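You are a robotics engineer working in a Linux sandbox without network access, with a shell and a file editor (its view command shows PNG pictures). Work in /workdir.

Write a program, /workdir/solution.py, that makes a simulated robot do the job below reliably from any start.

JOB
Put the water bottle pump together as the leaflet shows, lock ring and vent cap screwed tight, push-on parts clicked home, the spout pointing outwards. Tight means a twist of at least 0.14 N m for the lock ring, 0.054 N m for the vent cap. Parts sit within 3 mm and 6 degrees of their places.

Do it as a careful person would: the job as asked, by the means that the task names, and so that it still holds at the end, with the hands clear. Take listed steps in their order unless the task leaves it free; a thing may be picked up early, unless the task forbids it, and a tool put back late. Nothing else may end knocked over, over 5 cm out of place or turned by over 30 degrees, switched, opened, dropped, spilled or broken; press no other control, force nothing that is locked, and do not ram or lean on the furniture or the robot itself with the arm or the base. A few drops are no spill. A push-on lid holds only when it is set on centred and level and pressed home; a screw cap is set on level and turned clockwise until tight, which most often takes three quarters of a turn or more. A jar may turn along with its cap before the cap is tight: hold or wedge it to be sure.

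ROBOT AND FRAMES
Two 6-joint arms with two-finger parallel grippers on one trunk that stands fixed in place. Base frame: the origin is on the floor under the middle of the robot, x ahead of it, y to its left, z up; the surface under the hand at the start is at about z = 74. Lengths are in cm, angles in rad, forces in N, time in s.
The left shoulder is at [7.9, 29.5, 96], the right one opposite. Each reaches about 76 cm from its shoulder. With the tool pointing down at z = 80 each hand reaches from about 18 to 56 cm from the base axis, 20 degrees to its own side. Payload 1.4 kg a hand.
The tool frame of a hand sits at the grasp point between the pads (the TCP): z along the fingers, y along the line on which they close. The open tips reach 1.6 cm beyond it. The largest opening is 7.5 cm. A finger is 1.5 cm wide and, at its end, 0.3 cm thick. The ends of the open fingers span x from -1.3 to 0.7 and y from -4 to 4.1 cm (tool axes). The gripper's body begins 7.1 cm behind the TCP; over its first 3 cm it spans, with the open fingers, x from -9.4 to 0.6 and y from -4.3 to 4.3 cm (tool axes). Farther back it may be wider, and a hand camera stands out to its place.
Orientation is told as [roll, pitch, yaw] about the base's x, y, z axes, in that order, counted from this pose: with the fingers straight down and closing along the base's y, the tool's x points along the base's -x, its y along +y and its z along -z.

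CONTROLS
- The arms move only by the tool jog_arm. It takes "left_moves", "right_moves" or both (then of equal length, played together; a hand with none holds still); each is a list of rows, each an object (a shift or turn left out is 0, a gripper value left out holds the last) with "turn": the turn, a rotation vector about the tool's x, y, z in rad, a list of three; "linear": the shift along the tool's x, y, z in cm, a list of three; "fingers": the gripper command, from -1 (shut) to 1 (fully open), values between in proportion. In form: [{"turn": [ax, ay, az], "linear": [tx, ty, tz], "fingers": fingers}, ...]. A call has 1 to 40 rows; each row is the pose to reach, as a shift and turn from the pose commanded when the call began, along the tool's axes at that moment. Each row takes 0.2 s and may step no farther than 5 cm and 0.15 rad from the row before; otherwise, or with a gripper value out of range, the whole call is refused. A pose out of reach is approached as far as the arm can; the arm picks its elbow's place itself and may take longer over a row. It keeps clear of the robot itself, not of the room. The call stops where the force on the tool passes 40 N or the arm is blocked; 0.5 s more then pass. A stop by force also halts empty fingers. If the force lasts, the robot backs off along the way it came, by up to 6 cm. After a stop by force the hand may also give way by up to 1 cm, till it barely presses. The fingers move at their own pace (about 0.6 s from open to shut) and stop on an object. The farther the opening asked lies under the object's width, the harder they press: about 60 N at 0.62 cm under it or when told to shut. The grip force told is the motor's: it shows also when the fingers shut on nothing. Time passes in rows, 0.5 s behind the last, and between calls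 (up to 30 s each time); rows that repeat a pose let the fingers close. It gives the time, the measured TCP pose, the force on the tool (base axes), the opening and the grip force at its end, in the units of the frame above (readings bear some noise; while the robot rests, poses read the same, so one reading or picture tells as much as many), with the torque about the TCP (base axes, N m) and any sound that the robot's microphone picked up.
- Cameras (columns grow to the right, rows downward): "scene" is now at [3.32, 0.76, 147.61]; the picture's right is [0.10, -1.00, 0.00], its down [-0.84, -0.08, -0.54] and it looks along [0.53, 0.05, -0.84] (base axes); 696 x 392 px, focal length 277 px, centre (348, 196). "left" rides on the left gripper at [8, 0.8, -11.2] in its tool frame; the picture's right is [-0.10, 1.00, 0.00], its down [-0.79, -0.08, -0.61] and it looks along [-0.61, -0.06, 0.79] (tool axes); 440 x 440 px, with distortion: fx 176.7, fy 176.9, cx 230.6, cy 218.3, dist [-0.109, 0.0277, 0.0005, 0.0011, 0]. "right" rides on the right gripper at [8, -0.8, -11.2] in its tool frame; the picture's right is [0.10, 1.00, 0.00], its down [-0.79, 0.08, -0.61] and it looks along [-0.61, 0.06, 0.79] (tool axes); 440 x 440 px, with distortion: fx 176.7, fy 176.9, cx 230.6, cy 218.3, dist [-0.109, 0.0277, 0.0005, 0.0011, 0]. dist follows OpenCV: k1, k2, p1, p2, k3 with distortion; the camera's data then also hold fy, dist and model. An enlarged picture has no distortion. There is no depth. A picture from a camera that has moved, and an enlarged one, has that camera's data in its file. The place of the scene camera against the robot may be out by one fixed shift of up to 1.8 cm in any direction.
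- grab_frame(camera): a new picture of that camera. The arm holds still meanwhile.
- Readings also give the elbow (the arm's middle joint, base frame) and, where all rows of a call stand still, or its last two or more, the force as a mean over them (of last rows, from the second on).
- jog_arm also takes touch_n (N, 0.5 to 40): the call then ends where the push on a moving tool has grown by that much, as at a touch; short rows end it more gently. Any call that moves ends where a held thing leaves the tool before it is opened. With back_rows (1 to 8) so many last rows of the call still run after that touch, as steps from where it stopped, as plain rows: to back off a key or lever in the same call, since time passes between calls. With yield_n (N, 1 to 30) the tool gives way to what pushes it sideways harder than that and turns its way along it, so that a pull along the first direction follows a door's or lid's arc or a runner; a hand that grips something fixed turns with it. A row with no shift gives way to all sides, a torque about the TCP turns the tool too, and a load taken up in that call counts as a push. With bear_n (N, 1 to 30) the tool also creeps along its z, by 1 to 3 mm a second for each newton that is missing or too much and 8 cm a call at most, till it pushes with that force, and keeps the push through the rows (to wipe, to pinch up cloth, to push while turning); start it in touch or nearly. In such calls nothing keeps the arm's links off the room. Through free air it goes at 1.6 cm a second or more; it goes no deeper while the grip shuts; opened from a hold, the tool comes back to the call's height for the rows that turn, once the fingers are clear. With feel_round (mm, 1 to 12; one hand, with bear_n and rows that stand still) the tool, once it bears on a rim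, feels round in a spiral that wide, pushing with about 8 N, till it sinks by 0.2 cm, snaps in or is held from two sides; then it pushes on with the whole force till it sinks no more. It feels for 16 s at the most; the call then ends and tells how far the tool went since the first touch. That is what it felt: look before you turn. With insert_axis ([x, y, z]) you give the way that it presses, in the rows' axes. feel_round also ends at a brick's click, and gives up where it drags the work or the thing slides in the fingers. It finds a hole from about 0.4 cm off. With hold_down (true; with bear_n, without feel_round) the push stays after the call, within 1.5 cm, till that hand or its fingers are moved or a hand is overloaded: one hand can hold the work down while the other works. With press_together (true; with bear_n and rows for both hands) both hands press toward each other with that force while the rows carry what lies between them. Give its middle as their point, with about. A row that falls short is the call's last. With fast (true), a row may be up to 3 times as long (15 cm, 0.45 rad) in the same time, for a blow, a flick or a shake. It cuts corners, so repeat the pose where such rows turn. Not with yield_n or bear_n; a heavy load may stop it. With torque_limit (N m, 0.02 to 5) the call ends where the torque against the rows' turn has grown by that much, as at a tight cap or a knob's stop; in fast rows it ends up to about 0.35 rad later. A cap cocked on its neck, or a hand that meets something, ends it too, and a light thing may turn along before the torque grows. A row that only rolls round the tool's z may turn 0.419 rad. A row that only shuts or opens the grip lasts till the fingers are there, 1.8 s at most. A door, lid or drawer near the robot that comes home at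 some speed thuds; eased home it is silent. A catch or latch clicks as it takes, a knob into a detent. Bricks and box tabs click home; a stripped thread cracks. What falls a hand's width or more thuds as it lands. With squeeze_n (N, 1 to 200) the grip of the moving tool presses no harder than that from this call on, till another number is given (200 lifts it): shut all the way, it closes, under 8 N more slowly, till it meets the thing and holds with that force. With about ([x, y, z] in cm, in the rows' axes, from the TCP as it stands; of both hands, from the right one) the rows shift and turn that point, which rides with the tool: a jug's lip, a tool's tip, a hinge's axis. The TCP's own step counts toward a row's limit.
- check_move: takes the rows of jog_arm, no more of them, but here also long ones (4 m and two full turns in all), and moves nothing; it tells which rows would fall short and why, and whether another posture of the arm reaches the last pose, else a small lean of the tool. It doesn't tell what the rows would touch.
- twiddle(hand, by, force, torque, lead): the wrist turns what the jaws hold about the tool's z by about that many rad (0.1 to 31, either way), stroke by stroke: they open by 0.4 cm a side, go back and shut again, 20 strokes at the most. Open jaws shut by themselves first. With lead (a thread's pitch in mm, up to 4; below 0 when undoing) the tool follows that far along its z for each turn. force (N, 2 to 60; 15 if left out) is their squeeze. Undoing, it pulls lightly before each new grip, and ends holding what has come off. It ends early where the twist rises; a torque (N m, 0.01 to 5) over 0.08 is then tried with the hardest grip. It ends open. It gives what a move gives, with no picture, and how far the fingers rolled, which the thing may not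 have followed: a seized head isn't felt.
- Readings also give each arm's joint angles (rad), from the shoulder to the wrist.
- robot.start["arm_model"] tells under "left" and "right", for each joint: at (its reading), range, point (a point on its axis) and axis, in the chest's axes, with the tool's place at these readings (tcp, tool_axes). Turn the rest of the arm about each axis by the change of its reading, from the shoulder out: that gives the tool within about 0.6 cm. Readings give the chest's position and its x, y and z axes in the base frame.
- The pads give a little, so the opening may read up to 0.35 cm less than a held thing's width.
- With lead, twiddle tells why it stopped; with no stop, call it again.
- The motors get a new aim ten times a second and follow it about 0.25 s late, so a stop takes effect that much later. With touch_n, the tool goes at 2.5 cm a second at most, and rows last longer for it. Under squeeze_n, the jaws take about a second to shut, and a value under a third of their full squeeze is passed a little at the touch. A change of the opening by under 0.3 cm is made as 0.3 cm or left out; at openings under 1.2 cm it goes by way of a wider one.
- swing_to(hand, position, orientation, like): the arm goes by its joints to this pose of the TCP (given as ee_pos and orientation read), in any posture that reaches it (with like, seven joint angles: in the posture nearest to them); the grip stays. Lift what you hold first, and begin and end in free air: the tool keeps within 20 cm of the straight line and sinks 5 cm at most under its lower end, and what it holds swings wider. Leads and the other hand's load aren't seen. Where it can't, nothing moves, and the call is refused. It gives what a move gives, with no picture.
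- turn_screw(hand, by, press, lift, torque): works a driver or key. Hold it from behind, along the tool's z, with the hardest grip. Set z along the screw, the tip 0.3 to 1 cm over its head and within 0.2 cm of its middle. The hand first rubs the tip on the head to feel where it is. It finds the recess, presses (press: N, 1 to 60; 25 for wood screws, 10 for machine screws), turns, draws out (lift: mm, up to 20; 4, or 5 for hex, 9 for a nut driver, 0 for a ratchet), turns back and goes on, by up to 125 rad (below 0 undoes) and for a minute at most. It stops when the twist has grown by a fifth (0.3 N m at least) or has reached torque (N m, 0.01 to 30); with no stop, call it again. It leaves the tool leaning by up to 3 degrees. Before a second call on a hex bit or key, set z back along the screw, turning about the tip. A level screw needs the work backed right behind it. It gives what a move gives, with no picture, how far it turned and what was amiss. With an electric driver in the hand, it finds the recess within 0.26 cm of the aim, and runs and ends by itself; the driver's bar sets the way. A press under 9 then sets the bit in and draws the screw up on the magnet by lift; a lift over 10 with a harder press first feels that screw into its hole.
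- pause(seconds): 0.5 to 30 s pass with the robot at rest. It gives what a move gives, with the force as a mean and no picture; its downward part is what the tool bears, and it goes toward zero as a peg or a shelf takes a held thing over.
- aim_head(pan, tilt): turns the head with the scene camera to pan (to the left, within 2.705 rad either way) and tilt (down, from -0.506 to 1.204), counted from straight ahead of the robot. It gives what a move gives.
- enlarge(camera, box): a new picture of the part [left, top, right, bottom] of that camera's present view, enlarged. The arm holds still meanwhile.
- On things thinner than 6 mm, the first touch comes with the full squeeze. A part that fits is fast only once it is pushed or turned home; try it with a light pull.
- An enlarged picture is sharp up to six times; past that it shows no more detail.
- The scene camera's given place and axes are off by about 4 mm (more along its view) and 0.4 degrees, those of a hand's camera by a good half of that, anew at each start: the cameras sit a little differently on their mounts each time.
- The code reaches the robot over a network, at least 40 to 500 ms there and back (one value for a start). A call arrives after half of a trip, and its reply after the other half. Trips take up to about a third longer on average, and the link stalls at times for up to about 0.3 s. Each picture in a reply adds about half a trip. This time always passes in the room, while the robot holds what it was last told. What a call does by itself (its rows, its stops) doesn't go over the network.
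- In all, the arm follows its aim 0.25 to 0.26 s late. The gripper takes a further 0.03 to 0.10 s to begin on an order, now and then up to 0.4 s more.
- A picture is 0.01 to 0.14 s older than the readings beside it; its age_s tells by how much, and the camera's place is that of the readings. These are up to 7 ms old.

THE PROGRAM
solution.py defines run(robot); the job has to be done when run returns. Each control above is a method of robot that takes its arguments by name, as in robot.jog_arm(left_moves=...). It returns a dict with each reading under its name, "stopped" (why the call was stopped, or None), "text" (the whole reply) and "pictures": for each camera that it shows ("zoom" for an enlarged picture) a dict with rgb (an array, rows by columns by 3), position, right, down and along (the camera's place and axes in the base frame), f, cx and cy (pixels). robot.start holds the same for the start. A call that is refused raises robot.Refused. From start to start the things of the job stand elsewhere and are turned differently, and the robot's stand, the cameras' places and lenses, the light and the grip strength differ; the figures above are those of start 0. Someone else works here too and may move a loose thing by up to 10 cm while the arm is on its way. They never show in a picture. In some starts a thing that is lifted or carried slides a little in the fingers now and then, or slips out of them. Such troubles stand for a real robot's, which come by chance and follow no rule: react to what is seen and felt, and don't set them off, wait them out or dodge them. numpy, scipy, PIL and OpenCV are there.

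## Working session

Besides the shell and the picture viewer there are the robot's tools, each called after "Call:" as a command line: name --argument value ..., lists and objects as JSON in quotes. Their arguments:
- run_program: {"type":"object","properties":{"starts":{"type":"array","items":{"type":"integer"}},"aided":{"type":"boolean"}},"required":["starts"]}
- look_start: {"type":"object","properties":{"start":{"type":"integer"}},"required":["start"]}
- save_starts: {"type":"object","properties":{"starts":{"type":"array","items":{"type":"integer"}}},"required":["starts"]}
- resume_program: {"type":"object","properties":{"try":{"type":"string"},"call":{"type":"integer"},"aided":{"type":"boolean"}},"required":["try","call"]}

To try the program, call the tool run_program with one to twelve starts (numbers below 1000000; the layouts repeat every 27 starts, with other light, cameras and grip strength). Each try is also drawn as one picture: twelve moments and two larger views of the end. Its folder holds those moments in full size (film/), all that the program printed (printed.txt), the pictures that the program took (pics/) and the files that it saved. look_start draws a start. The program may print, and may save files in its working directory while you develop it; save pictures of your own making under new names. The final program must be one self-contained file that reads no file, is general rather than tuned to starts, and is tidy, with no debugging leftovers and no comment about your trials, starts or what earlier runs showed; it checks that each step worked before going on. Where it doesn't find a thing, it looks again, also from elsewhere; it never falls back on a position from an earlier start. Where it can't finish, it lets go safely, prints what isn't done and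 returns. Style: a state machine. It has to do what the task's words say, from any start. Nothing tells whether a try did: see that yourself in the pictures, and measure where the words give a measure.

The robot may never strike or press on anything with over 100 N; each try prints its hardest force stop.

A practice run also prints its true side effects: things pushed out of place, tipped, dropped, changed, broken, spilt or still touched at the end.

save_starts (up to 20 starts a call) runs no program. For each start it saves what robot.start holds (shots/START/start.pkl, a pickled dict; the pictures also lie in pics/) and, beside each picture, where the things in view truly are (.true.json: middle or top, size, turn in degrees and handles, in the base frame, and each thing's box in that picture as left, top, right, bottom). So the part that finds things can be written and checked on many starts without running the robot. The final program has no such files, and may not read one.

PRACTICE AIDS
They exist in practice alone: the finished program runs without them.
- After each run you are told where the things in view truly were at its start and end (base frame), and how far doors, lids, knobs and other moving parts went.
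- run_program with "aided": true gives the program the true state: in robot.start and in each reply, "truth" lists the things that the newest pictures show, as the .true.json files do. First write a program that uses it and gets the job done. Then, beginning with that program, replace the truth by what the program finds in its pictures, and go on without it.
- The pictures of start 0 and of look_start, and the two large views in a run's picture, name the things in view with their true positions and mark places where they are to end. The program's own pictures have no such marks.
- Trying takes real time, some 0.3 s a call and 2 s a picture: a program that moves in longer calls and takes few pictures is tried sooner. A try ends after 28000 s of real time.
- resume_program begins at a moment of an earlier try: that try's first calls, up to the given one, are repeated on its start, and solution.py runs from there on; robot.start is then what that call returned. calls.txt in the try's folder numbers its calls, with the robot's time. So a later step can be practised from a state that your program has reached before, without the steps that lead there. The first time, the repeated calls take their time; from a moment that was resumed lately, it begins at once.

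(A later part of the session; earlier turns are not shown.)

```bash
cd /workdir && cat src/h_sight.py src/i_plan.py
```

```text
# ---------------------------------------------------------------- seeing

class Head:
    """The scene camera."""

    side = "scene"

    def __init__(self, link, belief):
        link.call("aim_head", pan=0.0, tilt=1.03)
        self.lens = {k: v for k, v in link.call("grab_frame", camera="scene")["pictures"]["scene"].items() if k != "rgb"}
        self.errors, self.wood = np.zeros(6), np.zeros(3)
        belief.start(self, variance([1.0] * 3, [0.007] * 3))

    def believed(self, told=None):
        return nudged(camera_frame(self.lens) if told is None else told, self.errors)

    def terms(self, point):
        return [(self, lever(self.believed()[:3, 3], point))]

    def correct(self, step):
        self.errors += step


def tints(rgb):
    """log(red / green), log(blue / green) and log brightness of each pixel."""
    logs = np.log(cv2.GaussianBlur(rgb.astype(np.float32), (0, 0), 0.6) + 8)
    return np.dstack([logs[..., 0] - logs[..., 1], logs[..., 2] - logs[..., 1], logs.max(2)])


def likeness(tint, kind):
    """How far tints go towards a kind's colour and beside it, as shares of that colour."""
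    a, b = kind.colour / (kind.colour @ kind.colour)
    return tint[..., :2] @ (a, b), abs(tint[..., :2] @ (b, -a))


class Table:
    """The table top in a picture of the scene camera: its colour, its near edge and what stands tall on it."""

    CELL = 0.5
    TALL = 28.0
    CHEST = 21.0        # the robot's chest hides what is nearer

    def __init__(self, view, screens):
        x, y = np.meshgrid(np.arange(8, 100, self.CELL), np.arange(-80, 80, self.CELL), indexing="ij")
        self.cells = np.dstack([x, y, np.full_like(x, TABLE)])
        pixels = view.project(self.cells)
        coarse = hidden(screens, self.cells[::2, ::2].reshape(-1, 3), view.eye).reshape(x[::2, ::2].shape)
        covered = ndimage.binary_dilation(coarse, iterations=2).repeat(2, 0).repeat(2, 1)
        seen = view.inside(pixels) & ~covered & ((x > self.CHEST) | (abs(y) > 48))
        top = view.sample(tints(view.rgb), pixels)
        self.middle = self.cells[seen & (abs(x - 46) < 12) & (abs(y) < 36)]
        top -= self.wood(view)
        self.inward, self.edge = self.near_edge(top[..., 2], seen & (abs(y) < 48))
        foreign = (np.hypot(top[..., 0], top[..., 1]) > 0.11) & seen & (self.inside(self.cells) > 6)
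        foreign = ndimage.uniform_filter(foreign.astype(float), 5) > 0.5
        foreign = ndimage.binary_fill_holes(foreign)
        core = ndimage.distance_transform_edt(np.pad(foreign, 12, mode="edge"))[12:-12, 12:-12] * self.CELL > 5.5
        self.tall = ndimage.binary_propagation(core, mask=foreign & (ndimage.distance_transform_edt(~core) * self.CELL < 8))
        self.small = foreign & ~self.tall & (top[..., 2] > -0.5)
        self.wall_distance = ndimage.distance_transform_edt(~self.tall) * self.CELL

    def wood(self, view):
        """The tint that the table top has in a picture."""
        pixels = view.project(self.middle[None, ::3])
        top = view.sample(tints(view.rgb), pixels)[view.inside(pixels)]
        return np.median(top[top[:, 2] >= np.percentile(top[:, 2], 30)], axis=0)

    def near_edge(self, light, seen):
        """The innermost of the sharp straight steps from dark to light, as a direction and a distance."""
        slope = np.dstack(np.gradient(light))[seen]
        found = [(0.3, self.CHEST, 0.0)]
        for angle in np.radians(np.arange(-56, 57)):
            d = ((self.cells[seen] @ heading(angle) + 100) / self.CELL).astype(int)
            count = np.bincount(d)
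            step = np.bincount(d, np.clip(slope @ heading(angle)[:2] / 0.12, -1, 1)) / np.maximum(count, 90)
            distance = (np.arange(len(step)) + 0.5) * self.CELL - 100
            step[distance > 40] = 0
            found += [(step[i], distance[i], angle) for i in np.flatnonzero(step == ndimage.maximum_filter1d(step, 7))]
        best, _, angle = max(found)
        return heading(angle), max(d for step, d, a in found if abs(a - angle) < 0.02 and step >= 0.6 * best)

    def inside(self, points):
        return np.asarray(points) @ self.inward - self.edge

    def from_walls(self, points):
        index = ((np.asarray(points)[..., :2] - self.cells[0, 0, :2]) / self.CELL).round().astype(int)
        index = np.clip(index, 0, np.array(self.tall.shape) - 1)
        return self.wall_distance[index[..., 0], index[..., 1]]

    def account_for(self, view, parts):
        """Makes columns (x, y, radius, top) of the small things that are none of the parts."""
        outlines = [apply(part.pose, part.skin()) for part in parts]
        self.edge = min([self.edge] + [(p @ self.inward).min() - 1.5 for p in outlines])
        shadows = np.vstack([view.eye + (p - view.eye) * (TABLE - view.eye[2]) / (p[:, 2:] - view.eye[2])
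                             for p in outlines])
        labels, count = ndimage.label(ndimage.binary_closing(self.small, iterations=2))
        self.strangers = np.zeros((0, 4))
        for i in range(count):
            cells = self.cells[labels == i + 1]
            centre = cells.mean(0)
            if len(cells) > 12 and np.linalg.norm(shadows - centre, axis=1).min() > 3.5:
                radius = min(np.linalg.norm(cells - centre, axis=1).max(), 8) + 0.5
                self.strangers = np.vstack([self.strangers, (*centre[:2], radius, TABLE + min(1.3 * radius, 8))])

    def spots(self, view, kind, raised):
        """Places on the table that have the colour of this kind of part, the likeliest first."""
        t = tints(view.rgb) - self.wood(view)
        along, across = likeness(t, kind)
        white = norm(kind.colour) < 0.25
        match = (along > 0.55) & (along < 1.7) & (across < 0.42 * along) & (t[..., 2] > (-0.45 if white else -1.1))
        labels, _ = ndimage.label(ndimage.binary_closing(match, iterations=2) | match)
        found = []
        for i, box in enumerate(ndimage.find_objects(labels)):
            rows, columns = np.nonzero(labels[box] == i + 1)
            if not 4 <= len(rows) <= 4000:
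                continue
            pixels = np.c_[columns + box[1].start, rows + box[0].start]
            place = view.on_plane(pixels.mean(0), TABLE + raised + min(kind.middle[2], kind.width / 2))
            if self.inside(place) < -10 or self.from_walls(place) == 0 or place[0] > 85 or abs(place[1]) > 65:
                continue
            size = 4 * np.sqrt(np.linalg.eigvalsh(np.cov(pixels.T)) + 0.3) * norm(place - view.eye) / view.f
            colour = np.median(t[pixels[:, 1], pixels[:, 0], :2], axis=0)
            miss = norm(np.log(size / (kind.across, 1.7 * kind.radius))) + norm(colour - kind.colour) / norm(kind.colour)
            found.append((miss, place))
        return [place for miss, place in sorted(found, key=lambda f: f[0]) if miss < 2]


class Sight:
    """Takes pictures, fits parts to them and hands the results to the belief."""

    def __init__(self, link, belief, parts):
        self.link, self.belief, self.parts = link, belief, parts
        self.head = Head(link, belief)
        self.table = None

    def zoom(self, camera, point=None, radius=0.0):
        """An enlarged picture round a point; without one, the camera's whole view."""
        lens = camera.lens
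        size = np.array([696, 392] if camera is self.head else [440, 440])
        centre, half = size / 2, size / 2
        if point is not None:
            c = apply(inv(camera.believed()), point)
            x = c[:2] / max(c[2], 1.0)
            k1, k2 = lens.get("dist", (0, 0))[:2]
            r2 = min(x @ x, 2.0)
            half = half * np.clip(radius / norm(c) * lens["f"] / half[1], 1 / 6, 1)
            centre = np.clip(x * (1 + k1 * r2 + k2 * r2 * r2) * lens["f"] + (lens["cx"], lens["cy"]), half, size - half)
        box = np.r_[centre - half, centre + half].round().astype(int).tolist()
        view = View(self.link.call("enlarge", camera=camera.side, box=box)["pictures"]["zoom"])
        view.camera, view.frame = camera, camera.believed(view.told)
        return view

    def screens(self, camera, part=None):
        """What may hide the part from that camera."""
        screens = [screen for arm in self.link.arms for screen in arm.screens(arm is camera)]
        for other in self.parts if part else ():
            if other is not part and other.known and other not in part.fitted:
                if norm(other.middle - part.middle) < other.kind.radius + part.kind.radius + 5:
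                    screens.append((other.kind.shape, other.pose))
        return screens

    def calibrate_lens(self, arm):
        """Finds how the camera sits on the hand, from the open fingertips. Tells if it saw them."""
        view = self.zoom(arm, apply(arm.pose, -0.3 * EZ), 5.0)
        view.frame = inv(arm.reading) @ view.told
        tips = [(FINGERTIPS, np.eye(4))]
        starts = [T for d in (-0.6, 0, 0.6) for T in slide(view, tips, pose(d * unit(view.eye)), 0.8, count=1)]
        fit = max((refine(view, tips, T, spread(0.3, 0.0005)) for T in starts), key=lambda f: f.score)
        if fit.score > 0.55:
            arm.mount_error = fit.T
        return fit.score > 0.55

    def hinges(self, part):
        """The lines (point, direction), in the hand's frame, about which a held part may swing or roll."""
        by_tube = part.kind is SPOUT and part.parent.held_width < 1.4
        return [(EZ, EY)] + [(apply(part.local, TUBE), part.local[:3, 0])] * by_tube

    def freedom(self, part):
        """How far the part may have got, unseen, from where it was: a covariance in its parent's frame."""
        if part.parent is None:
            return variance(1.0, 1.0, 0, 0, 0, 0 if part.kind.round and part.upright else 0.15)
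        if isinstance(part.parent, Arm):
            swings = [np.r_[cross(axis, part.local[:3, 3] - point), axis] for point, axis in self.hinges(part)]
            return variance(0.3, 0.05, 0.3, 0.03, 0.05, 0.05) + sum(0.04 * np.outer(s, s) for s in swings)
        return variance(0.15, 0.15, 0.5, 0.08, 0.08, 0.1)

    def fit(self, view, part, reach=0.0):
        """The best fit of the part within reach of where it is believed to be."""
        view.frame = view.camera.believed(view.told)
        T, shapes, screens = part.pose, part.shapes(), self.screens(view.camera, part)
        H = self.belief.rows(part, view.camera, T[:3, 3])
        known = H @ self.belief.cov @ H.T
        turn = twice(np.eye(3) if part.parent is None else part.parent.pose[:3, :3])
        prior = np.linalg.inv(2 * known + turn @ self.freedom(part) @ turn.T + variance([0.03] * 3, [0.006] * 3))
        best = refine(view, shapes, T, prior, screens)
        reach, spin = max(reach, 3 * np.sqrt(np.trace(known[:3, :3]))), min(3 * np.sqrt(known[5, 5]), np.pi)
        if best.score < 0.72:
            starts = slide(view, shapes, T, reach + 0.5, screens)
            if part.parent is None:
                starts += [set_down(part.kind, start, view.eye) for start in starts]
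            elif isinstance(part.parent, Arm) and best.score < 0.6:
                for point, axis in self.hinges(part):
                    pivot = part.parent.pose @ pose(point)
                    starts += [pivot @ pose(R=rot(sign * angle * axis)) @ inv(pivot) @ T
                               for angle in (0.13, 0.28, 0.45) for sign in (1, -1)]
            for start in starts:
                other = refine(view, shapes, start, prior, screens, expected=T)
                best = other if other.score > best.score + 0.04 and other.count > 0.6 * best.count else best
        if spin > 0.4 and not part.kind.round:
            starts = [nudged(best.T, a * np.eye(6)[5]) for a in np.arange(-spin, spin, 0.2)]
            rough = sorted((refine(view, shapes, S, prior, screens, (4, 2), T) for S in starts), key=lambda f: -f.score)
            best = max(best, *(refine(view, shapes, f.T, prior, screens, (2, 1.3, 0.9), T) for f in rough[:4]),
                       key=lambda f: f.score)
        best.pull = (best.info + prior) @ gap(best.T, T)
        return best

    def tinted(self, view, part, T):
        """Whether the picture has the part's colour along its outline at pose T."""
        line = Outline(view, [(part.kind.shape, T)], self.screens(view.camera, part))
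        beside = line.pixels[:, None] + np.array([-4, 4])[:, None] * line.across[:, None]
        along, across = likeness(view.sample(tints(view.rgb), beside) - view.camera.wood, part.kind)
        return ((along > 0.4) & (across < 0.6 * along)).any(1).mean() > 0.3

    def measure(self, view, part, reach=0.0, least=0.5):
        """Fits the part and takes the result in. Tells if the part was seen."""
        fit = self.fit(view, part, reach)
        if fit.score < least or fit.count < 25 or (isinstance(part.parent, Part) and not self.tinted(view, part, fit.T)):
            return False
        sight = part.middle - view.eye
        pixel = norm(sight) / view.f
        bias = variance([0.6 * pixel] * 3, [0.006 + 0.7 * pixel / part.kind.radius] * 3)
        bias[:3, :3] += np.outer(sight, sight) * (0.002 + 0.4 * pixel / (part.kind.width / 2)) ** 2
        A = lever(part.middle, part.pose[:3, 3])
        damp = np.linalg.inv(np.eye(6) + fit.info @ A @ bias @ A.T)
        info, pull = damp @ fit.info, damp @ fit.pull
        H = self.belief.rows(part, view.camera, part.pose[:3, 3])
        surprise = pull @ np.linalg.solve(info + info @ H @ self.belief.cov @ H.T @ info + 1e-6 * np.eye(6), pull)
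        if surprise > 25:
            part.loosen(self.freedom(part))
        self.belief.update(H, info, pull)
        return True

    def look(self, camera, part, reach=0.0, least=0.5):
        """One picture of one part."""
        points = apply(part.pose, part.skin())
        middle = (points.min(0) + points.max(0)) / 2
        view = self.zoom(camera, middle, np.linalg.norm(points - middle, axis=1).max() + 0.5 + reach)
        return self.measure(view, part, reach, least)

    def survey(self):
        view = self.zoom(self.head)
        self.table = Table(view, self.screens(self.head))
        self.head.wood = self.table.wood(view)
        return view

    def identify(self, view, part, place, screens):
        """The best fit of a part at rest near a place."""
        view.frame = view.camera.believed(view.told)
        kind, shapes, best = part.kind, part.shapes(), Fit(None, 0.0, 0, None)
        H = self.belief.rows(Fixed, view.camera, place)
        doubt = H @ self.belief.cov @ H.T
        rests = [np.eye(4), *kind.lying]
        for rest in rests[::-1] if kind in (PIPE, SPOUT) else rests:
            level = abs(rest[2, 2]) > 0.97
            prior = np.linalg.inv(doubt + variance(2, 2, 0.03, [0.003 if level else 0.02] * 2, 0.3))
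            tries = []
            for yaw in [0] if kind.round and level else np.arange(16) * np.pi / 8:
                T = pose(R=rot(yaw * EZ)) @ rest
                T[:3, 3] += np.r_[place[:2] - apply(T, kind.middle)[:2], TABLE]
                for start in slide(view, shapes, T, 2.0 + len(part.fitted) / 4, count=2 if kind.round and level else 1):
                    tries.append(refine(view, shapes, start, prior, blurs=(7, 3.5)))
            for rough in sorted(tries, key=lambda f: -f.score)[:4]:
                fit = refine(view, shapes, rough.T, prior, screens, blurs=(3, 1.5, 1, 0.9))
                best = fit if fit.score > best.score and fit.count > 30 else best
            if best.score > 0.68 and kind is not SPOUT:
                break
        return best

    def close_up(self, camera, place, radius, views):
        """An enlarged picture that shows this place: one of the views, or a new one."""
        for view in views:
            if view.inside(view.project(place), radius / norm(place - view.eye) * view.f):
                return view
        views.append(self.zoom(camera, place, max(9.0, radius + 1)))
        return views[-1]

    def search(self, part, whole, views):
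        """Looks for a part by its colours and its outline. Tells if it was found."""
        taken = [p for p in self.parts if p.local is not None and p.parent is None and p is not part]
        sought = [(part.kind, 0.0)] + [(p.kind, p.local[2, 3]) for p in part.fitted if p.kind in (BALL, RING)]
        spots = [place for kind, raised in sought[::-1] for place in self.table.spots(whole, kind, raised)
                 if all(norm((p.middle - place)[:2]) > p.kind.across / 2 + 0.3 for p in taken)]
        best, best_view = Fit(None, 0.52, 0, None), None
        for place in spots[:5]:
            view = self.close_up(whole.camera, place, part.kind.radius + 1.5 + len(part.fitted) / 2, views)
            fit = self.identify(view, part, place, self.screens(whole.camera))
            best, best_view = (fit, view) if fit.score > best.score else (best, best_view)
            if best.score > 0.68:
                break
        if best_view is not None:
            part.rest(set_down(part.kind, best.T, best_view.eye), within=2.0)
            self.measure(best_view, part)
        return best_view is not None

    def find(self):
        """Checks with the scene camera where the loose parts are, and searches for those that aren't there."""
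        whole, views = self.survey(), []
        loose = [p for p in self.parts if p.parent is None]
        for part in loose:
            if part.local is not None:
                points = apply(part.pose, part.skin())
                if hidden(self.screens(self.head, part), points, whole.eye).mean() < 0.4:
                    view = self.close_up(self.head, points.mean(0), np.ptp(points, axis=0).max() / 2 + 0.5, views)
                    if not self.measure(view, part, least=0.6):
                        part.local = None
        for part in loose:
            if part.local is None:
                self.search(part, whole, views)
        self.table.account_for(whole, [p for p in loose if p.local is not None])


class Fixed:
    """Anything that is known without error."""

    @staticmethod
    def terms(point):
        return []


def set_down(kind, T, eye=None):
    """The resting pose on the table that is nearest to T, as seen from eye or from straight above."""
    eye = T[:3, 3] + EZ if eye is None else eye
    rest = max([np.eye(4), *kind.lying], key=lambda r: r[2, :3] @ T[2, :3])
    R = T[:3, :3] @ rest[:3, :3].T
    down = pose(R=rot(EZ * np.arctan2(R[1, 0] - R[0, 1], R[0, 0] + R[1, 1]))) @ rest
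    d = T[:3, 3] - eye
    down[:3, 3] = eye + d * (TABLE + rest[2, 3] - eye[2]) / d[2]
    return down


# ---------------------------------------------------------------- planning

class Room:
    """What one arm has to keep clear of, as things stand."""

    def __init__(self, sight, arm, leave_out, other):
        self.arm, self.table = arm, sight.table
        about = [p for p in sight.parts if p.loose and p not in leave_out and p.parent not in leave_out]
        self.columns = np.vstack([self.table.strangers, *(part.columns() for part in about)])
        self.other = other

    def distance(self, beads):
        """The least distance from these spheres to the things on the table."""
        beads = beads[beads[:, 2] - beads[:, 3] < TABLE + Table.TALL + 3]
        if not len(beads):
            return 9.0
        wall = np.maximum(self.table.from_walls(beads), beads[:, 2] - TABLE - Table.TALL) - beads[:, 3]
        aside = cdist(beads[:, :2], self.columns[:, :2]) - self.columns[:, 2]
        over = beads[:, 2:3] - self.columns[:, 3]
        d = np.hypot(np.maximum(aside, 0), np.maximum(over, 0)) + np.minimum(np.maximum(aside, over), 0)
        return min(wall.min() + 0.5, (d - beads[:, 3:]).min(initial=9.0))

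    def clearance(self, q, width=None, carried=None, low=False):
        """The arm's least distance from anything. With low, the fingers may come down to the table."""
        beads = self.arm.beads(q, width)
        if carried is not None:
            beads = np.vstack([np.c_[apply(self.arm.pose_at(q), carried), np.full(len(carried), 0.1)], beads])
        height = (beads[:, 2] - beads[:, 3] - TABLE)[-BULKY_BEADS if low else 0:].min()
        near = self.other[self.other[:, 3] > 1] if abs(self.other[0, 1] - beads[0, 1]) > 25 else self.other
        partner = (cdist(beads[:, :3], near[:, :3]) - beads[:, 3:] - near[:, 3]).min()
        trunk = (np.hypot(np.maximum(beads[:, 0] - 11, 0), np.maximum(abs(beads[:, 1]) - 16, 0)) - beads[:, 3]).min()
        return min(self.distance(beads), height, partner, trunk)

    def along(self, path, **how):
        """The least clearance on the way through these joint angles."""
        least = np.inf
        for a, b in zip(path, path[1:]):
            count = 1 + int((abs(b - a) * (50, 50, 40, 25, 18, 12)).max() / 2)
            least = min(least, *(self.clearance(a + (b - a) * (i + 1) / count, **how) for i in range(count)))
        return least

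    def route(self, goal, width, carried):
        """Joint angles that lead to the goal well clear of everything."""
        arm, how = self.arm, dict(width=width, carried=carried)
        enough = min(2.5, self.clearance(arm.q, **how) - 0.2, self.clearance(goal, **how) - 0.2)

        def raised(q, by):
            return np.clip(q + by * np.array([0, -1, 0.1, 0.6, 0, 0]), arm.chain.low + 0.06, arm.chain.high - 0.06)

        def drawn_in(q, by):
            return q + by * (np.r_[q[0], arm.home[1:]] - q)

        vias = [[]] + [[raised(arm.q, by), raised(goal, by)] for by in (0.1, 0.2, 0.35)]
        vias += [[raised(arm.q, a), drawn_in(raised(arm.q, a), b), drawn_in(raised(goal, a), b), raised(goal, a)]
                 for a in (0.03, 0.15, 0.3) for b in (0.5, 1.0)]
        best = (-np.inf, None)
        for via in vias:
            best = max(best, (self.along([arm.q, *via, goal], **how), [*via, goal]), key=lambda b: b[0])
            if best[0] >= enough:
                break
        if best[0] < min(0.5, enough - 0.5):
            raise Setback(f"no clear way for the {arm.side} arm")
        return best[1]


class Grasp:
    """A way to take a part that rests at some pose: the arm, the tool's pose in the part's frame, and the widths."""

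    def __init__(self, arm, rest, T, width, top, slant=0.0):
        self.arm, self.rest, self.tool, self.width, self.slant = arm, rest, inv(rest) @ T, width, slant
        self.opening = min(width + 1.8, OPENING)
        self.rise = max(top + 2.2 - apply(T, TIP * EZ)[2], 3.5)

    def above(self, T):
        """Where the hand waits before it goes down to T."""
        return drawn_up(T, self.rise)


def drawn_up(T, height):
    """A tool pose moved up, and back along the fingers if they lean."""
    return pose(T[:3, 3] + height * (EZ - 0.6 * T[:3, 2] * (1, 1, 0)), T[:3, :3])


def tip_at(place, R):
    """The tool pose with these axes whose fingertips' lowest point is at place."""
    return pose(place - R @ (0.1 - 0.6 * np.clip(R[2, 0] / 0.55, -1, 1), 0, TIP), R)


def from_above(kind, yaw=np.pi, slant=0.0):
    """The tool's pose in the frame of an upright part that it holds."""
    return tip_at((kind.hold - TIP) * EZ, tool_axes(yaw, slant or kind.lean))


def grasps(arm, part, T):
    """The ways in which the arm might take the part when it rests at pose T."""
    kind, top = part.kind, apply(T, part.skin())[:, 2].max()
    ahead = azimuth(T[:3, 3] - arm.chain.points[0])
    if abs(T[2, 2]) > 0.9:
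        taken, raised = (RING, RING.seat[2, 3]) if part.bears(RING) else (kind, 0.0)
        foot = pose(np.r_[T[:2, 3], apply(T, kind.skin)[:, 2].min() + raised])
        for lean in (0, 0.2, 0.4, 0.6, 0.78):
            turns = np.arange(-1.8, 1.9, 0.3) if lean < 0.3 else np.arange(-0.9, 1, 0.3)
            for yaw in [azimuth(-T[:3, 0])] if kind is SPOUT else ahead + turns:
                if not part.bears(PIPE) or kind.allows(yaw - azimuth(T[:3, 0])):
                    yield Grasp(arm, T, foot @ from_above(taken, yaw, lean), taken.width, top, lean)
        return
    axis = unit(T[:3, 0 if kind is SPOUT else 2] * (1, 1, 0))
    for sense in (1, -1):
        spot, width = {SPOUT: (TUBE + (3.55 - 0.35 * sense) * EX, 1.0), PIPE: ((0, 0, 0.75), 1.91)}.get(
            kind, ((0, 0, min(kind.height / 2, 2.3)), kind.width))
        centre = apply(T, spot)
        for lean in (0, 0.2, -0.2, 0.45, 0.75):
            for roll in (0, 0.25, -0.25, 0.5, -0.5):
                R = rot(axis * roll) @ tool_axes(azimuth(sense * axis), lean)
                depth = min(0.7, (centre[2] - TABLE - 0.17 - abs(R[2, 1]) * (width / 2 + 1.1)) / np.cos(roll))
                if depth > 0.05:
                    place = centre - depth * rot(axis * roll) @ EZ
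                    yield Grasp(arm, T, tip_at(place, R), width, top, np.hypot(lean, 2 * roll))


def standing(room, grasp, T, spare=0.0):
    """How well the arm can go down to tool pose T and up again: the clearance, or None if it can't."""
    down, up = room.arm.joints_for(T, 0.1 + spare), room.arm.joints_for(grasp.above(T), 0.08 + spare)
    if down is None or up is None:
        return None
    clear = min(room.clearance(q, grasp.opening, low=True) for q in (down, (down + up) / 2, up))
    if clear < 0.5 + 3 * min(spare, 0):
        return None
    return min(clear, 2.5, 8 * room.arm.chain.room(down), 6 * room.arm.chain.bend(down) - 1.1)


def sweep(room, centre, lean, middle, leeway, width):
    """The tool yaws, from the largest down, over which the hand can turn round an upright part at centre."""
    def free(yaw):
        q = room.arm.joints_for(tip_at(centre, tool_axes(yaw, lean)), 0.15)
        return q is not None and room.clearance(q, width) > 1.0

    yaws = middle + np.linspace(leeway, -leeway, 1 + int(np.ceil(leeway / 0.05)))
    labels, count = ndimage.label([free(yaw) for yaw in yaws])
    return max((yaws[labels == i + 1] for i in range(count)), key=len, default=[])
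```

```bash
cd /workdir && cat src/j_hands.py src/k_bench.py
```

```text
# ---------------------------------------------------------------- taking and putting

class Lost(Setback):
    """A part isn't where it was believed to be."""

    def __init__(self, part):
        super().__init__(f"the {part.kind.name} is not where it was")
        self.part = part


class Hands:
    """The two arms' everyday skills."""

    def __init__(self, robot):
        self.link, self.belief = Link(robot), Belief()
        self.arms = [Arm(self.link, side, self.belief) for side in ("left", "right")]
        clearest_first = (SEAL, DISH, BALL, CAGE, RING, CAP, TOP, SPOUT, BELLOWS, BODY, PIPE)
        self.parts = {kind: Part(kind, self.belief) for kind in clearest_first}
        self.body, self.dish = self.parts[BODY], self.parts[DISH]
        self.ball_in_dish()
        self.sight = Sight(self.link, self.belief, list(self.parts.values()))
        self.chance, self.whim = np.random.default_rng(0), 0.0      # after setbacks, other grasps get their turn

    def ball_in_dish(self):
        self.parts[BALL].attach(pose(DISH_FLOOR * EZ), self.dish, variance([0.03] * 3, [0.01] * 3))
        self.dish.fitted = [self.parts[BALL]]

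    def partner(self, arm):
        return self.arms[arm is self.arms[0]]

    def room(self, arm, leave_out=(), alone=False):
        partner = self.partner(arm)
        return Room(self.sight, arm, leave_out, partner.beads(partner.home if alone else None))

    def travel(self, arm, goal, width=None):
        """Goes to these joint angles by a clear way."""
        if goal is None:
            raise Setback(f"out of the {arm.side} arm's reach")
        arm.find_aim()
        carried = None if arm.load is None else apply(arm.load.local, arm.load.skin())
        arm.follow(self.room(arm).route(goal, max(arm.width, width or 0), carried), width)
        self.check_load(arm)

    def park(self, arm):
        if abs(arm.q - arm.home).max() > 0.1:
            self.travel(arm, arm.home)

    def check_load(self, arm):
        part = arm.load
        if part is not None and arm.width < 0.6 * arm.held_width:
            arm.load = None
            part.forget()
            raise Lost(part)

    def viewpoint(self, arm, point, turn, lean, distance):
        """Joints from which the hand's camera sees the point just ahead of the fingers; None if there are none."""
        R = tool_axes(azimuth(point - arm.chain.points[0]) + turn, lean)
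        lens = arm.mount[:3, 3]
        q = arm.joints_for(pose(point - R @ (lens + distance * unit(np.array([3.5, 0, 1.5]) - lens)), R), 0.1)
        return q if q is not None and self.room(arm).clearance(q) > 3.5 else None

    def calibrate(self, arm):
        """Learns the arm's errors by looking at the parts from a few sides."""
        self.park(self.partner(arm))
        loose = [p for p in self.parts.values() if p.loose]
        lens_known, seen = False, 0
        for spot, turn, lean in (((40, 12), 0, 0.15), ((44, 0), 1.2, 0.1), ((40, 28), -1.2, 0.1), ((58, 8), 0, 0.6),
                                 ((34, 0), -0.7, 0.0), ((48, 20), 0.5, 0.4)):
            spot = np.array([spot[0], arm.sign * spot[1], TABLE])
            for part in sorted(loose, key=lambda p: norm(p.middle - spot) - 2 * p.kind.across):
                q = self.viewpoint(arm, part.middle, turn, lean, 25.0)
                if q is not None:
                    self.travel(arm, q, OPENING)
                    if not lens_known:
                        arm.wood = self.sight.table.wood(self.sight.zoom(arm))
                        lens_known = self.sight.calibrate_lens(arm)
                    view = self.sight.zoom(arm, part.middle, 10.0)
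                    for near in sorted(loose, key=lambda p: norm(p.middle - part.middle))[:4]:
                        if view.inside(view.project(near.middle), 25):
                            seen += self.sight.measure(view, near, least=0.6)
                    break
            if seen >= 9:
                break
        return lens_known and seen >= 3

    def choose_grasp(self, part, cost):
        """The grasp with the most room and the least cost, and what cost made of it; cost gives None for a useless one."""
        options = []
        for arm in self.arms:
            room = self.room(arm, [part, part.parent or part], alone=True)
            for grasp in grasps(arm, part, part.pose):
                clear = standing(room, grasp, part.pose @ grasp.tool)
                if clear is not None:
                    q = arm.joints_for(part.pose @ grasp.tool)
                    options.append((2 * grasp.slant + 0.25 * abs(q[5]) - clear + self.whim * self.chance.random(), grasp))
        best = (np.inf, None, None)
        for own, grasp in sorted(options, key=lambda option: option[0]):
            if own < best[0]:
                more = cost(grasp)
                if more is not None and own + more[0] < best[0]:
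                    best = (own + more[0], grasp, more[1])
        return best[1:]

    def reach(self, part, grasp):
        """Looks, goes down round the part, looks again and lands the open fingers."""
        arm, sign = grasp.arm, self.dish if part.parent is self.dish else part
        planned = part.pose
        self.travel(arm, arm.joints_for(grasp.above(planned @ grasp.tool), 0.03), grasp.opening)
        if not self.sight.look(arm, sign, reach=1.5):
            raise Lost(sign)
        if norm(gap(part.pose, planned) * (1, 1, 1, 5, 5, 5)) > 2.5:
            raise Setback(f"the {part.kind.name} has moved")
        T = part.pose @ grasp.tool
        arm.slide_to(lifted(T, 1.4))
        arm.hover(T, apply(T, TIP * EZ), within=0.25, tilt=0.03)
        if not self.sight.look(arm, sign, least=0.4):
            raise Lost(sign)
        T = part.pose @ grasp.tool
        arm.hover(T, apply(T, TIP * EZ), within=0.12, tilt=0.02)
        arm.descend(T, apply(T, TIP * EZ))

    def take(self, part, grasp):
        """Shuts the fingers on the part."""
        arm = grasp.arm
        self.reach(part, grasp)
        local = inv(arm.pose) @ part.pose
        arm.shut(part.kind.squeeze)
        if not grasp.width - 0.6 < arm.width < grasp.width + 0.35:
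            arm.open(grasp.opening)
            raise Lost(part)
        if part.upright and part.kind.round:
            local[1, 3] = local[1, 2] * (local[2, 3] - 0.5) / local[2, 2]
        part.attach(local, arm, variance(0.1, 0.12, 0.12, 0.02, 0.03, 0.03))
        arm.load, arm.grasp, arm.held_width = part, grasp, arm.width
        if not part.upright:
            part.loosen(self.sight.freedom(part))

    def lift(self, arm, height):
        arm.slide_to(drawn_up(arm.pose, height))
        self.check_load(arm)

    def withdraw(self, arm):
        """Eases off, opens a hand that carries nothing, and takes it up over the things round it."""
        if arm.strain.any():
            arm.relax()
        if arm.load is None and arm.grip_force > 2:
            arm.open(arm.width + 1.5)
        T, columns = arm.pose, self.room(arm).columns
        lowest = apply(T, [TIP * EZ, *(apply(arm.load.local, arm.load.skin()) if arm.load else [])])[:, 2].min()
        near = np.linalg.norm(columns[:, :2] - T[:2, 3], axis=1) < columns[:, 2] + 5
        height = max(columns[near, 3].max(initial=0) + 1.5, TABLE + 4) - lowest
        while height > 0.5 and arm.line(drawn_up(T, height)) is None:
            height -= 1
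        if height > 0.5:
            self.lift(arm, height)

    def pick(self, part, grasp):
        self.park(self.partner(grasp.arm))
        self.take(part, grasp)
        self.withdraw(grasp.arm)

    def release(self, arm, by):
        arm.open(arm.width + by)
        arm.load = None

    def put_down(self, arm, place):
        """Sets what the hand holds on the table with this pose."""
        part, grasp = arm.load, arm.grasp
        self.travel(arm, arm.joints_for(grasp.above(place @ grasp.tool), 0.03))
        self.sight.look(arm, part)
        T = lifted(place, -0.05) @ inv(part.local)
        arm.slide_to(lifted(T, 1.4))
        arm.hover(T, place[:3, 3], within=0.3, tilt=0.025, turn=0.05)
        arm.descend(T, place[:3, 3])
        self.check_load(arm)
        self.release(arm, 1.8)
        part.rest(set_down(part.kind, part.pose))
        if part.kind is BALL and self.dish.known and norm((part.middle - self.dish.middle)[:2]) < 2:
            self.ball_in_dish()
        self.lift(arm, grasp.rise)

    def view(self, arms, point, distance):
        """Takes one of these arms to where its camera sees the point, and returns it; None if none gets there."""
        for lean in (0.1, 0.4, 0.7):
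            for arm in sorted(arms, key=lambda arm: norm(arm.chain.points[0] - point)):
                for turn in self.whim * self.chance.uniform(-0.4, 0.4) + np.array([0, 0.6, -0.6]):
                    q = self.viewpoint(arm, point, turn, lean, distance)
                    if q is not None:
                        self.travel(arm, q, OPENING)
                        return arm
        return None

    def seek(self, part):
        """Searches for a part with the hands' cameras: on the pump, in the dish and all over the table."""
        homes = [(self.dish, pose(DISH_FLOOR * EZ))] * (part.kind is BALL) + [(self.body, part.kind.seat)]
        for parent, at in homes if part.kind in STEPS else []:
            arm = self.view(self.arms, parent.middle, 25.0) if parent.known else None
            if arm is not None:
                self.sight.look(arm, parent)
                part.attach(at, parent, variance(0.5, 0.5, 0.3 + part.kind.entry / 2, 0.12, 0.12, 0.2))
                seen = self.sight.look(arm, part, least=0.55)
                self.park(arm)
                if seen:
                    if parent is self.dish:
                        self.ball_in_dish()
                    return True
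                part.forget()
        for arm in self.arms:
            for x, y in ((38, 8), (38, 32), (60, 32), (60, 8)):
                if not part.known and self.view([arm], np.array([x, arm.sign * y, TABLE]), 34.0):
                    self.sight.search(part, self.sight.zoom(arm), [])
            self.park(arm)
        return part.known


# ---------------------------------------------------------------- arranging things
# The pump is light. For screwing, and for work on one of its arms, the other hand holds it by an arm.

RING_LEAN = -0.4        # the hand that turns the lock ring leans away from the holding one


class Bench(Hands):
    """Decides where things are put, and gets a part into the hand that fits it."""

    def free_spots(self, part):
        """Places on the table, each with its distance from the nearest other thing, edge or wall."""
        table = self.sight.table
        spots = np.array([(x, y, TABLE) for x in np.arange(22, 62, 2.0) for y in np.arange(-40, 41, 2.0)])
        columns = self.room(self.arms[0], [part]).columns
        clear = (cdist(spots[:, :2], columns[:, :2]) - columns[:, 2]).min(1, initial=20.0)
        return spots, np.min([clear, table.inside(spots) - 1, table.from_walls(spots) - 3, 44 - abs(spots[:, 1])], axis=0)

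    def staging(self, part, taker):
        """Free places (cost, spot) from which that arm can take the part easily."""
        spots, clear = self.free_spots(part)
        clear -= part.kind.radius
        reach = np.linalg.norm((spots - taker.chain.points[0])[:, :2], axis=1)
        pump = 20.0 if part is self.body or not self.body.known else np.linalg.norm(spots - self.body.middle, axis=1)
        cost = np.maximum(abs(reach - 37) - 5, 0) / 4 + np.maximum(5 - clear, 0) + np.maximum(19 - pump, 0) / 3
        usable = np.flatnonzero((clear > 1.5) & (reach > 25) & (reach < 49) & (pump > 9))
        return [(cost[i], spots[i]) for i in usable]

    def midway(self, part):
        """Other free places (cost, spot, no turn), the best being those that both arms get at."""
        spots, clear = self.free_spots(part)
        clear -= part.kind.radius
        reach = np.max([np.linalg.norm((spots - arm.chain.points[0])[:, :2], axis=1) for arm in self.arms], axis=0)
        cost = np.maximum(reach - 48, 0) / 4 + np.maximum(6 - clear, 0)
        usable = np.flatnonzero((clear > 1.5) & (np.linalg.norm((spots - part.middle)[:, :2], axis=1) > 6))
        return [(cost[i], spots[i], None) for i in usable]

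    def placing(self, grasp, part, places, useful=None):
        """The cost and pose of the best place (cost, spot, turn or None) at which the grasp can set the part down."""
        arm, T = grasp.arm, set_down(part.kind, grasp.rest)
        room, best, tried = self.room(arm, [part, self.dish if part.kind is BALL else part], True), (np.inf, None), 0
        for cost, spot, given in sorted(places, key=lambda place: place[0]):
            if cost >= best[0] or tried > (12 if best[1] is not None else 150):
                break
            if norm(spot - arm.chain.points[0]) > 72:
                continue
            ahead = azimuth(spot - arm.chain.points[0]) - tool_yaw(T @ grasp.tool)
            for turn in [ahead + t for t in (0, 0.6, -0.6, 1.2, -1.2)] if given is None else [given]:
                R = rot(turn * EZ)
                place = pose(spot + R @ (T[:3, 3] - (*apply(T, part.kind.middle)[:2], TABLE)), R @ T[:3, :3])
                if arm.joints_for(grasp.above(place @ grasp.tool), 0.08) is not None:
                    tried += 1
                    clear = standing(room, grasp, place @ grasp.tool)
                    if clear is not None and cost + 2.5 - clear < best[0] and (useful is None or useful(place)):
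                        best = (cost + 2.5 - clear, place)
        return None if best[1] is None else best

    def move(self, part, places, useful=None):
        """Carries a part to one of these places. Tells if there was a way."""
        grasp, place = self.choose_grasp(part, lambda grasp: self.placing(grasp, part, places, useful))
        if grasp is not None:
            self.pick(part, grasp)
            self.put_down(grasp.arm, place)
        return grasp is not None

    def put_away(self, arm):
        """Sets down what the hand holds, where it came from if that is still free."""
        part, grasp = arm.load, arm.grasp
        origin = apply(grasp.rest, part.kind.middle)
        origin[2] = TABLE + (min(grasp.rest[2, 3] - TABLE, DISH_FLOOR) if part.kind is BALL else 0)
        found = self.placing(grasp, part, [(-3, origin, 0.0)] + [(*place, None) for place in self.staging(part, arm)])
        if found is None:
            raise Setback(f"nowhere to put the {part.kind.name}")
        self.put_down(arm, found[1])

    # ------------------------------------------------------------ where the pump has to stand

    def room_then(self, arm, kind):
        """The arm's room by the time that this kind of part is fitted."""
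        return self.room(arm, [self.parts[k] for k in (BODY, *STEPS[:STEPS.index(kind) + 1])], alone=True)

    def holding(self, helper, kind, at):
        """The grasp by which the helper holds the pump, standing at that pose, for work on this kind of part."""
        T = tip_at(4.6 * kind.brace * EX, tool_axes(np.pi * (kind.brace > 0), 0.76))
        return Grasp(helper, at, at @ T, 1.76 if kind.brace > 0 else CAP.width, TABLE + 6.5)

    def work_room(self, worker, kind, at, screwing=False):
        """The worker's room with the pump at that pose; None if it has to be held and can't be."""
        room = self.room_then(worker, kind)
        if kind.brace and (screwing or kind is not RING):
            grasp = self.holding(self.partner(worker), kind, at)
            q = grasp.arm.joints_for(at @ grasp.tool)
            if q is None:
                return None
            room.other = grasp.arm.beads(q, grasp.opening)
        return room

    def approaches(self, room, kind, tool, at, spare=0.0):
        """The cost and the part's seated pose for each way in which the arm, holding it so, can fit it."""
        for turn in np.arange(24) * np.pi / 12 if kind.round else [0]:
            place = kind.seat @ pose(R=rot(turn * EZ))
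            if kind.allows(tool_yaw(place @ tool)):
                down, up = (room.arm.joints_for(lifted(at @ place, h) @ tool, 0.1 + spare) for h in (0, kind.entry + 4.5))
                if down is not None and up is not None and room.arm.chain.bend(down) > 0.5 + 2 * spare:
                    clear = min(2.5, *(room.clearance(q, kind.width + 1.5) for q in (down, up)))
                    if clear > 0.5 + 5 * spare:
                        yield 2.5 - clear + 0.5 * abs(down[5]) + 3 * abs(down[4] - np.pi / 2), place

    def turning(self, worker, kind, at):
        """The worker's grasp in the middle of a stroke on the ring or cap, its lean and the strokes' yaws."""
        room, lean = self.work_room(worker, kind, at, screwing=True), RING_LEAN if kind is RING else kind.lean
        centre, yaw = apply(at @ kind.seat, (kind.hold - TIP) * EZ), azimuth(-at[:3, 0])
        yaws = [] if room is None else sweep(room, centre, lean, yaw, 0.55, min(kind.width + 1.8, OPENING))
        T = tip_at(centre + kind.thread * EZ, tool_axes(np.mean(yaws) if len(yaws) else yaw, lean))
        return Grasp(worker, at, T, kind.width, TABLE + PUMP_TOP), lean, yaws

    def can_work(self, worker, kind, at, spare=0.0):
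        """Whether that arm can do this step with the pump standing at that pose."""
        if kind.brace:
            grasp, around = self.holding(self.partner(worker), kind, at), self.room_then(self.partner(worker), kind)
            around.columns[:, 2] += 8 * spare
            if standing(around, grasp, at @ grasp.tool, spare) is None:
                return False
        if kind.thread:
            grasp, _, yaws = self.turning(worker, kind, at)
            if len(yaws) < 6 + 25 * spare or worker.joints_for(grasp.above(at @ grasp.tool), 0.05 + spare) is None:
                return False
        return any(self.approaches(self.work_room(worker, kind, at), kind, from_above(kind), at, spare))

    def stations(self, kinds, spare):
        """Places (cost, spot, turn) for the pump at which one arm can do all these steps."""
        spots, clear = self.free_spots(self.body)
        options, found, now = [], [], azimuth(self.body.pose[:3, 0])
        brace = sum(kind.brace for kind in kinds)
        for worker in self.arms:
            own, other = ((spots - arm.chain.points[0])[:, :2] for arm in (worker, self.partner(worker)))
            near, far = np.linalg.norm(own, axis=1), np.linalg.norm(other, axis=1)
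            cost = np.maximum(11 - clear, 0) / 2 + np.maximum(abs(near - 38) - 4, 0) / 3
            cost += np.maximum(abs(far - 50) - 6, 0) / 3 if brace else np.maximum(far - 44, 0) / 10
            for i in np.flatnonzero((clear > 4.5) & (near > 25) & (near < 50) & (far < 68 if brace else True)):
                yaw = azimuth(other[i]) + np.pi * (brace > 0)
                options += [(cost[i] + abs(t), worker, spots[i], yaw + t)
                            for t in (np.arange(-1.2, 1.3, 0.3) if brace else [now - yaw])]
        columns = self.room(self.arms[0], [self.body]).columns
        for cost, worker, spot, yaw in sorted(options, key=lambda option: option[0])[:2500]:
            at = pose(spot, rot(yaw * EZ))
            ends = apply(at, [OUTLET * EX, VENT * EX]) if brace else [spot]
            if (cdist(np.array(ends)[:, :2], columns[:, :2]) - columns[:, 2]).min(initial=9) > (2.5 if brace else 7.5):
                if all(self.can_work(worker, kind, at, spare) for kind in kinds[::-1]):
                    found.append((cost, apply(at, BODY.middle * (1, 1, 0)), yaw - now if brace else None))
            if len(found) >= 30:
                break
        return found

    def station(self, kind):
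        """The arms that can do this step. If there is none, it moves the pump instead, for the steps to come too."""
        ahead = STEPS[STEPS.index(kind):STEPS.index(CAP) + 1] or STEPS[STEPS.index(kind):]
        needed = 2 if kind is BELLOWS else 1        # the pump isn't carried while the bellows is loose
        workers = [arm for arm in self.arms
                   if all(self.can_work(arm, ahead[i], self.body.pose, 0.03 * i) for i in range(needed))]
        if workers:
            return workers
        halfway = []
        for count, spare in [(n, 0.1) for n in range(len(ahead), needed - 1, -1)] + [(needed, 0.04)]:
            places = self.stations(ahead[:count], spare)
            if places and self.move(self.body, places):
                return []
            halfway += [(cost, spot, wrap(turn) * share) for cost, spot, turn in places[:8] if turn is not None
                        for share in (0.5, 0.5 - np.pi / max(abs(wrap(turn)), 1))]
        if not self.move(self.body, halfway) and not self.move(self.body, self.midway(self.body)):
            raise Setback("no place for the pump")
        return []

    # ------------------------------------------------------------ bringing a part

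    def meeting(self, giver, part, tool):
        """The cost, the part's upright pose in the air and the taker's grasp for handing the part over."""
        kind, taker, best = part.kind, self.partner(giver), (np.inf, None, None)
        if tool[0 if kind is SPOUT else 2, 0] > -0.7:       # the giver's fingers must widen away from the taker's
            return None
        hand = from_above(kind) if kind is SPOUT else from_above(kind, azimuth(tool[:3, 2]))
        own, rooms = [giver.chain.points[0], taker.chain.points[0]], [self.room(a, [part], True) for a in (giver, taker)]
        for z, x, y in [(z, x, y) for z in (84, 88, 91) for x in (36, 42, 31, 47, 26) for y in (6, 13, 0, 19, -6, -12)]:
            spot = np.array([x, taker.sign * y, z])
            for lead in (0, 0.35, -0.35, 0.7, -0.7):
                T = pose(spot, rot((azimuth(spot - own[0]) + lead - azimuth(tool[:3, 2])) * EZ))
                grasp = Grasp(taker, pose(TABLE * EZ), pose(TABLE * EZ) @ hand, kind.width, TABLE + kind.height)
                q, back = (giver.joints_for(T @ tool @ pose(-d * EZ), 0.15) for d in (0, 5))
                if q is not None and back is not None:
                    clear = min(rooms[0].clearance(j, 4.0, apply(inv(tool), kind.skin)) for j in (q, back))
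                    if clear > 2 and standing(rooms[1], grasp, T @ hand, 0.06) is not None:
                        cost = (z - 84) / 5 + abs(lead) + 0.5 * abs(taker.joints_for(T @ hand)[5])
                        best = min(best, (cost, T, grasp), key=lambda b: b[0])
            if best[0] < 1.2 + (z - 84) / 5:
                break
        return None if best[1] is None else (best[0], best[1:])

    def hand_over(self, giver):
        """Turns what the hand holds upright, and lets the other hand take it from above."""
        part = giver.load
        self.sight.look(giver, part)
        plan = self.meeting(giver, part, inv(part.local))
        if plan is None:
            raise Setback(f"the {part.kind.name} can't be handed over as it is held")
        T, grasp = plan[1]
        self.travel(giver, giver.joints_for(T @ inv(part.local)))
        if not self.sight.look(giver, part) | self.sight.look(self.sight.head, part):
            raise Setback(f"the {part.kind.name} can't be seen in the hand")
        self.take(part, grasp)
        self.release(giver, 1.6)
        giver.slide_to(giver.pose @ pose(-5 * EZ))
        self.check_load(grasp.arm)
        self.park(giver)

    def bring(self, part, workers):
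        """Gets the part into the hand of one of these arms, which it returns, or else brings it nearer."""
        kind, at = part.kind, self.body.pose
        rooms = {arm: self.work_room(arm, kind, at) for arm in (self.arms if kind is BALL else workers)}

        def fitting(grasp):
            if grasp.arm in rooms and grasp.slant < (1.0 if kind is BALL else 0.25):
                return min(self.approaches(rooms[grasp.arm], kind, grasp.tool, at), key=lambda a: a[0], default=None)
            return None

        def passing(grasp):
            return self.meeting(grasp.arm, part, grasp.tool) if self.partner(grasp.arm) in workers else None

        cost, takers = (fitting, workers) if part.upright else (passing, [self.partner(arm) for arm in workers])
        grasp, _ = self.choose_grasp(part, cost)
        if grasp is not None:
            self.pick(part, grasp)
            if grasp.rest[2, 2] > 0.9:
                return grasp.arm
            self.hand_over(grasp.arm)
            return self.partner(grasp.arm)
        self.bring_nearer(part, takers, cost)
        return None

    def bring_nearer(self, part, takers, cost):
        """Moves the part to where one of these arms finds a grasp that has a cost; failing that, between the arms."""
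        kind, places, tested = part.kind, [], {}
        rooms = [self.room(arm, [part], alone=True) for arm in takers]
        plain = kind.round and part.upright

        def useful(T):
            key = (*T[:2, 3].round(), *(() if plain else T[:2, :3].round(1).flat))
            if key not in tested:
                tested[key] = any((standing(room, grasp, T @ grasp.tool, 0.05) or 0) > 1.2 and cost(grasp) is not None
                                  for room in rooms for grasp in grasps(room.arm, part, T))
            return tested[key]

        axis = azimuth(part.pose[:3, 0 if kind is SPOUT else 2]) + np.pi * (kind is SPOUT and part.upright)
        for arm in takers:
            for effort, spot in self.staging(part, arm):
                ahead = azimuth(spot - arm.chain.points[0])
                places += [(effort, spot, None)] if plain else [
                    (effort + abs(t) / 2, spot, ahead + t - axis) for t in (0, 0.7, -0.7, 1.3, -1.3)]
        if not self.move(part, places, useful) and not self.move(part, self.midway(part)):
            raise Setback(f"no way to bring the {kind.name}")
```

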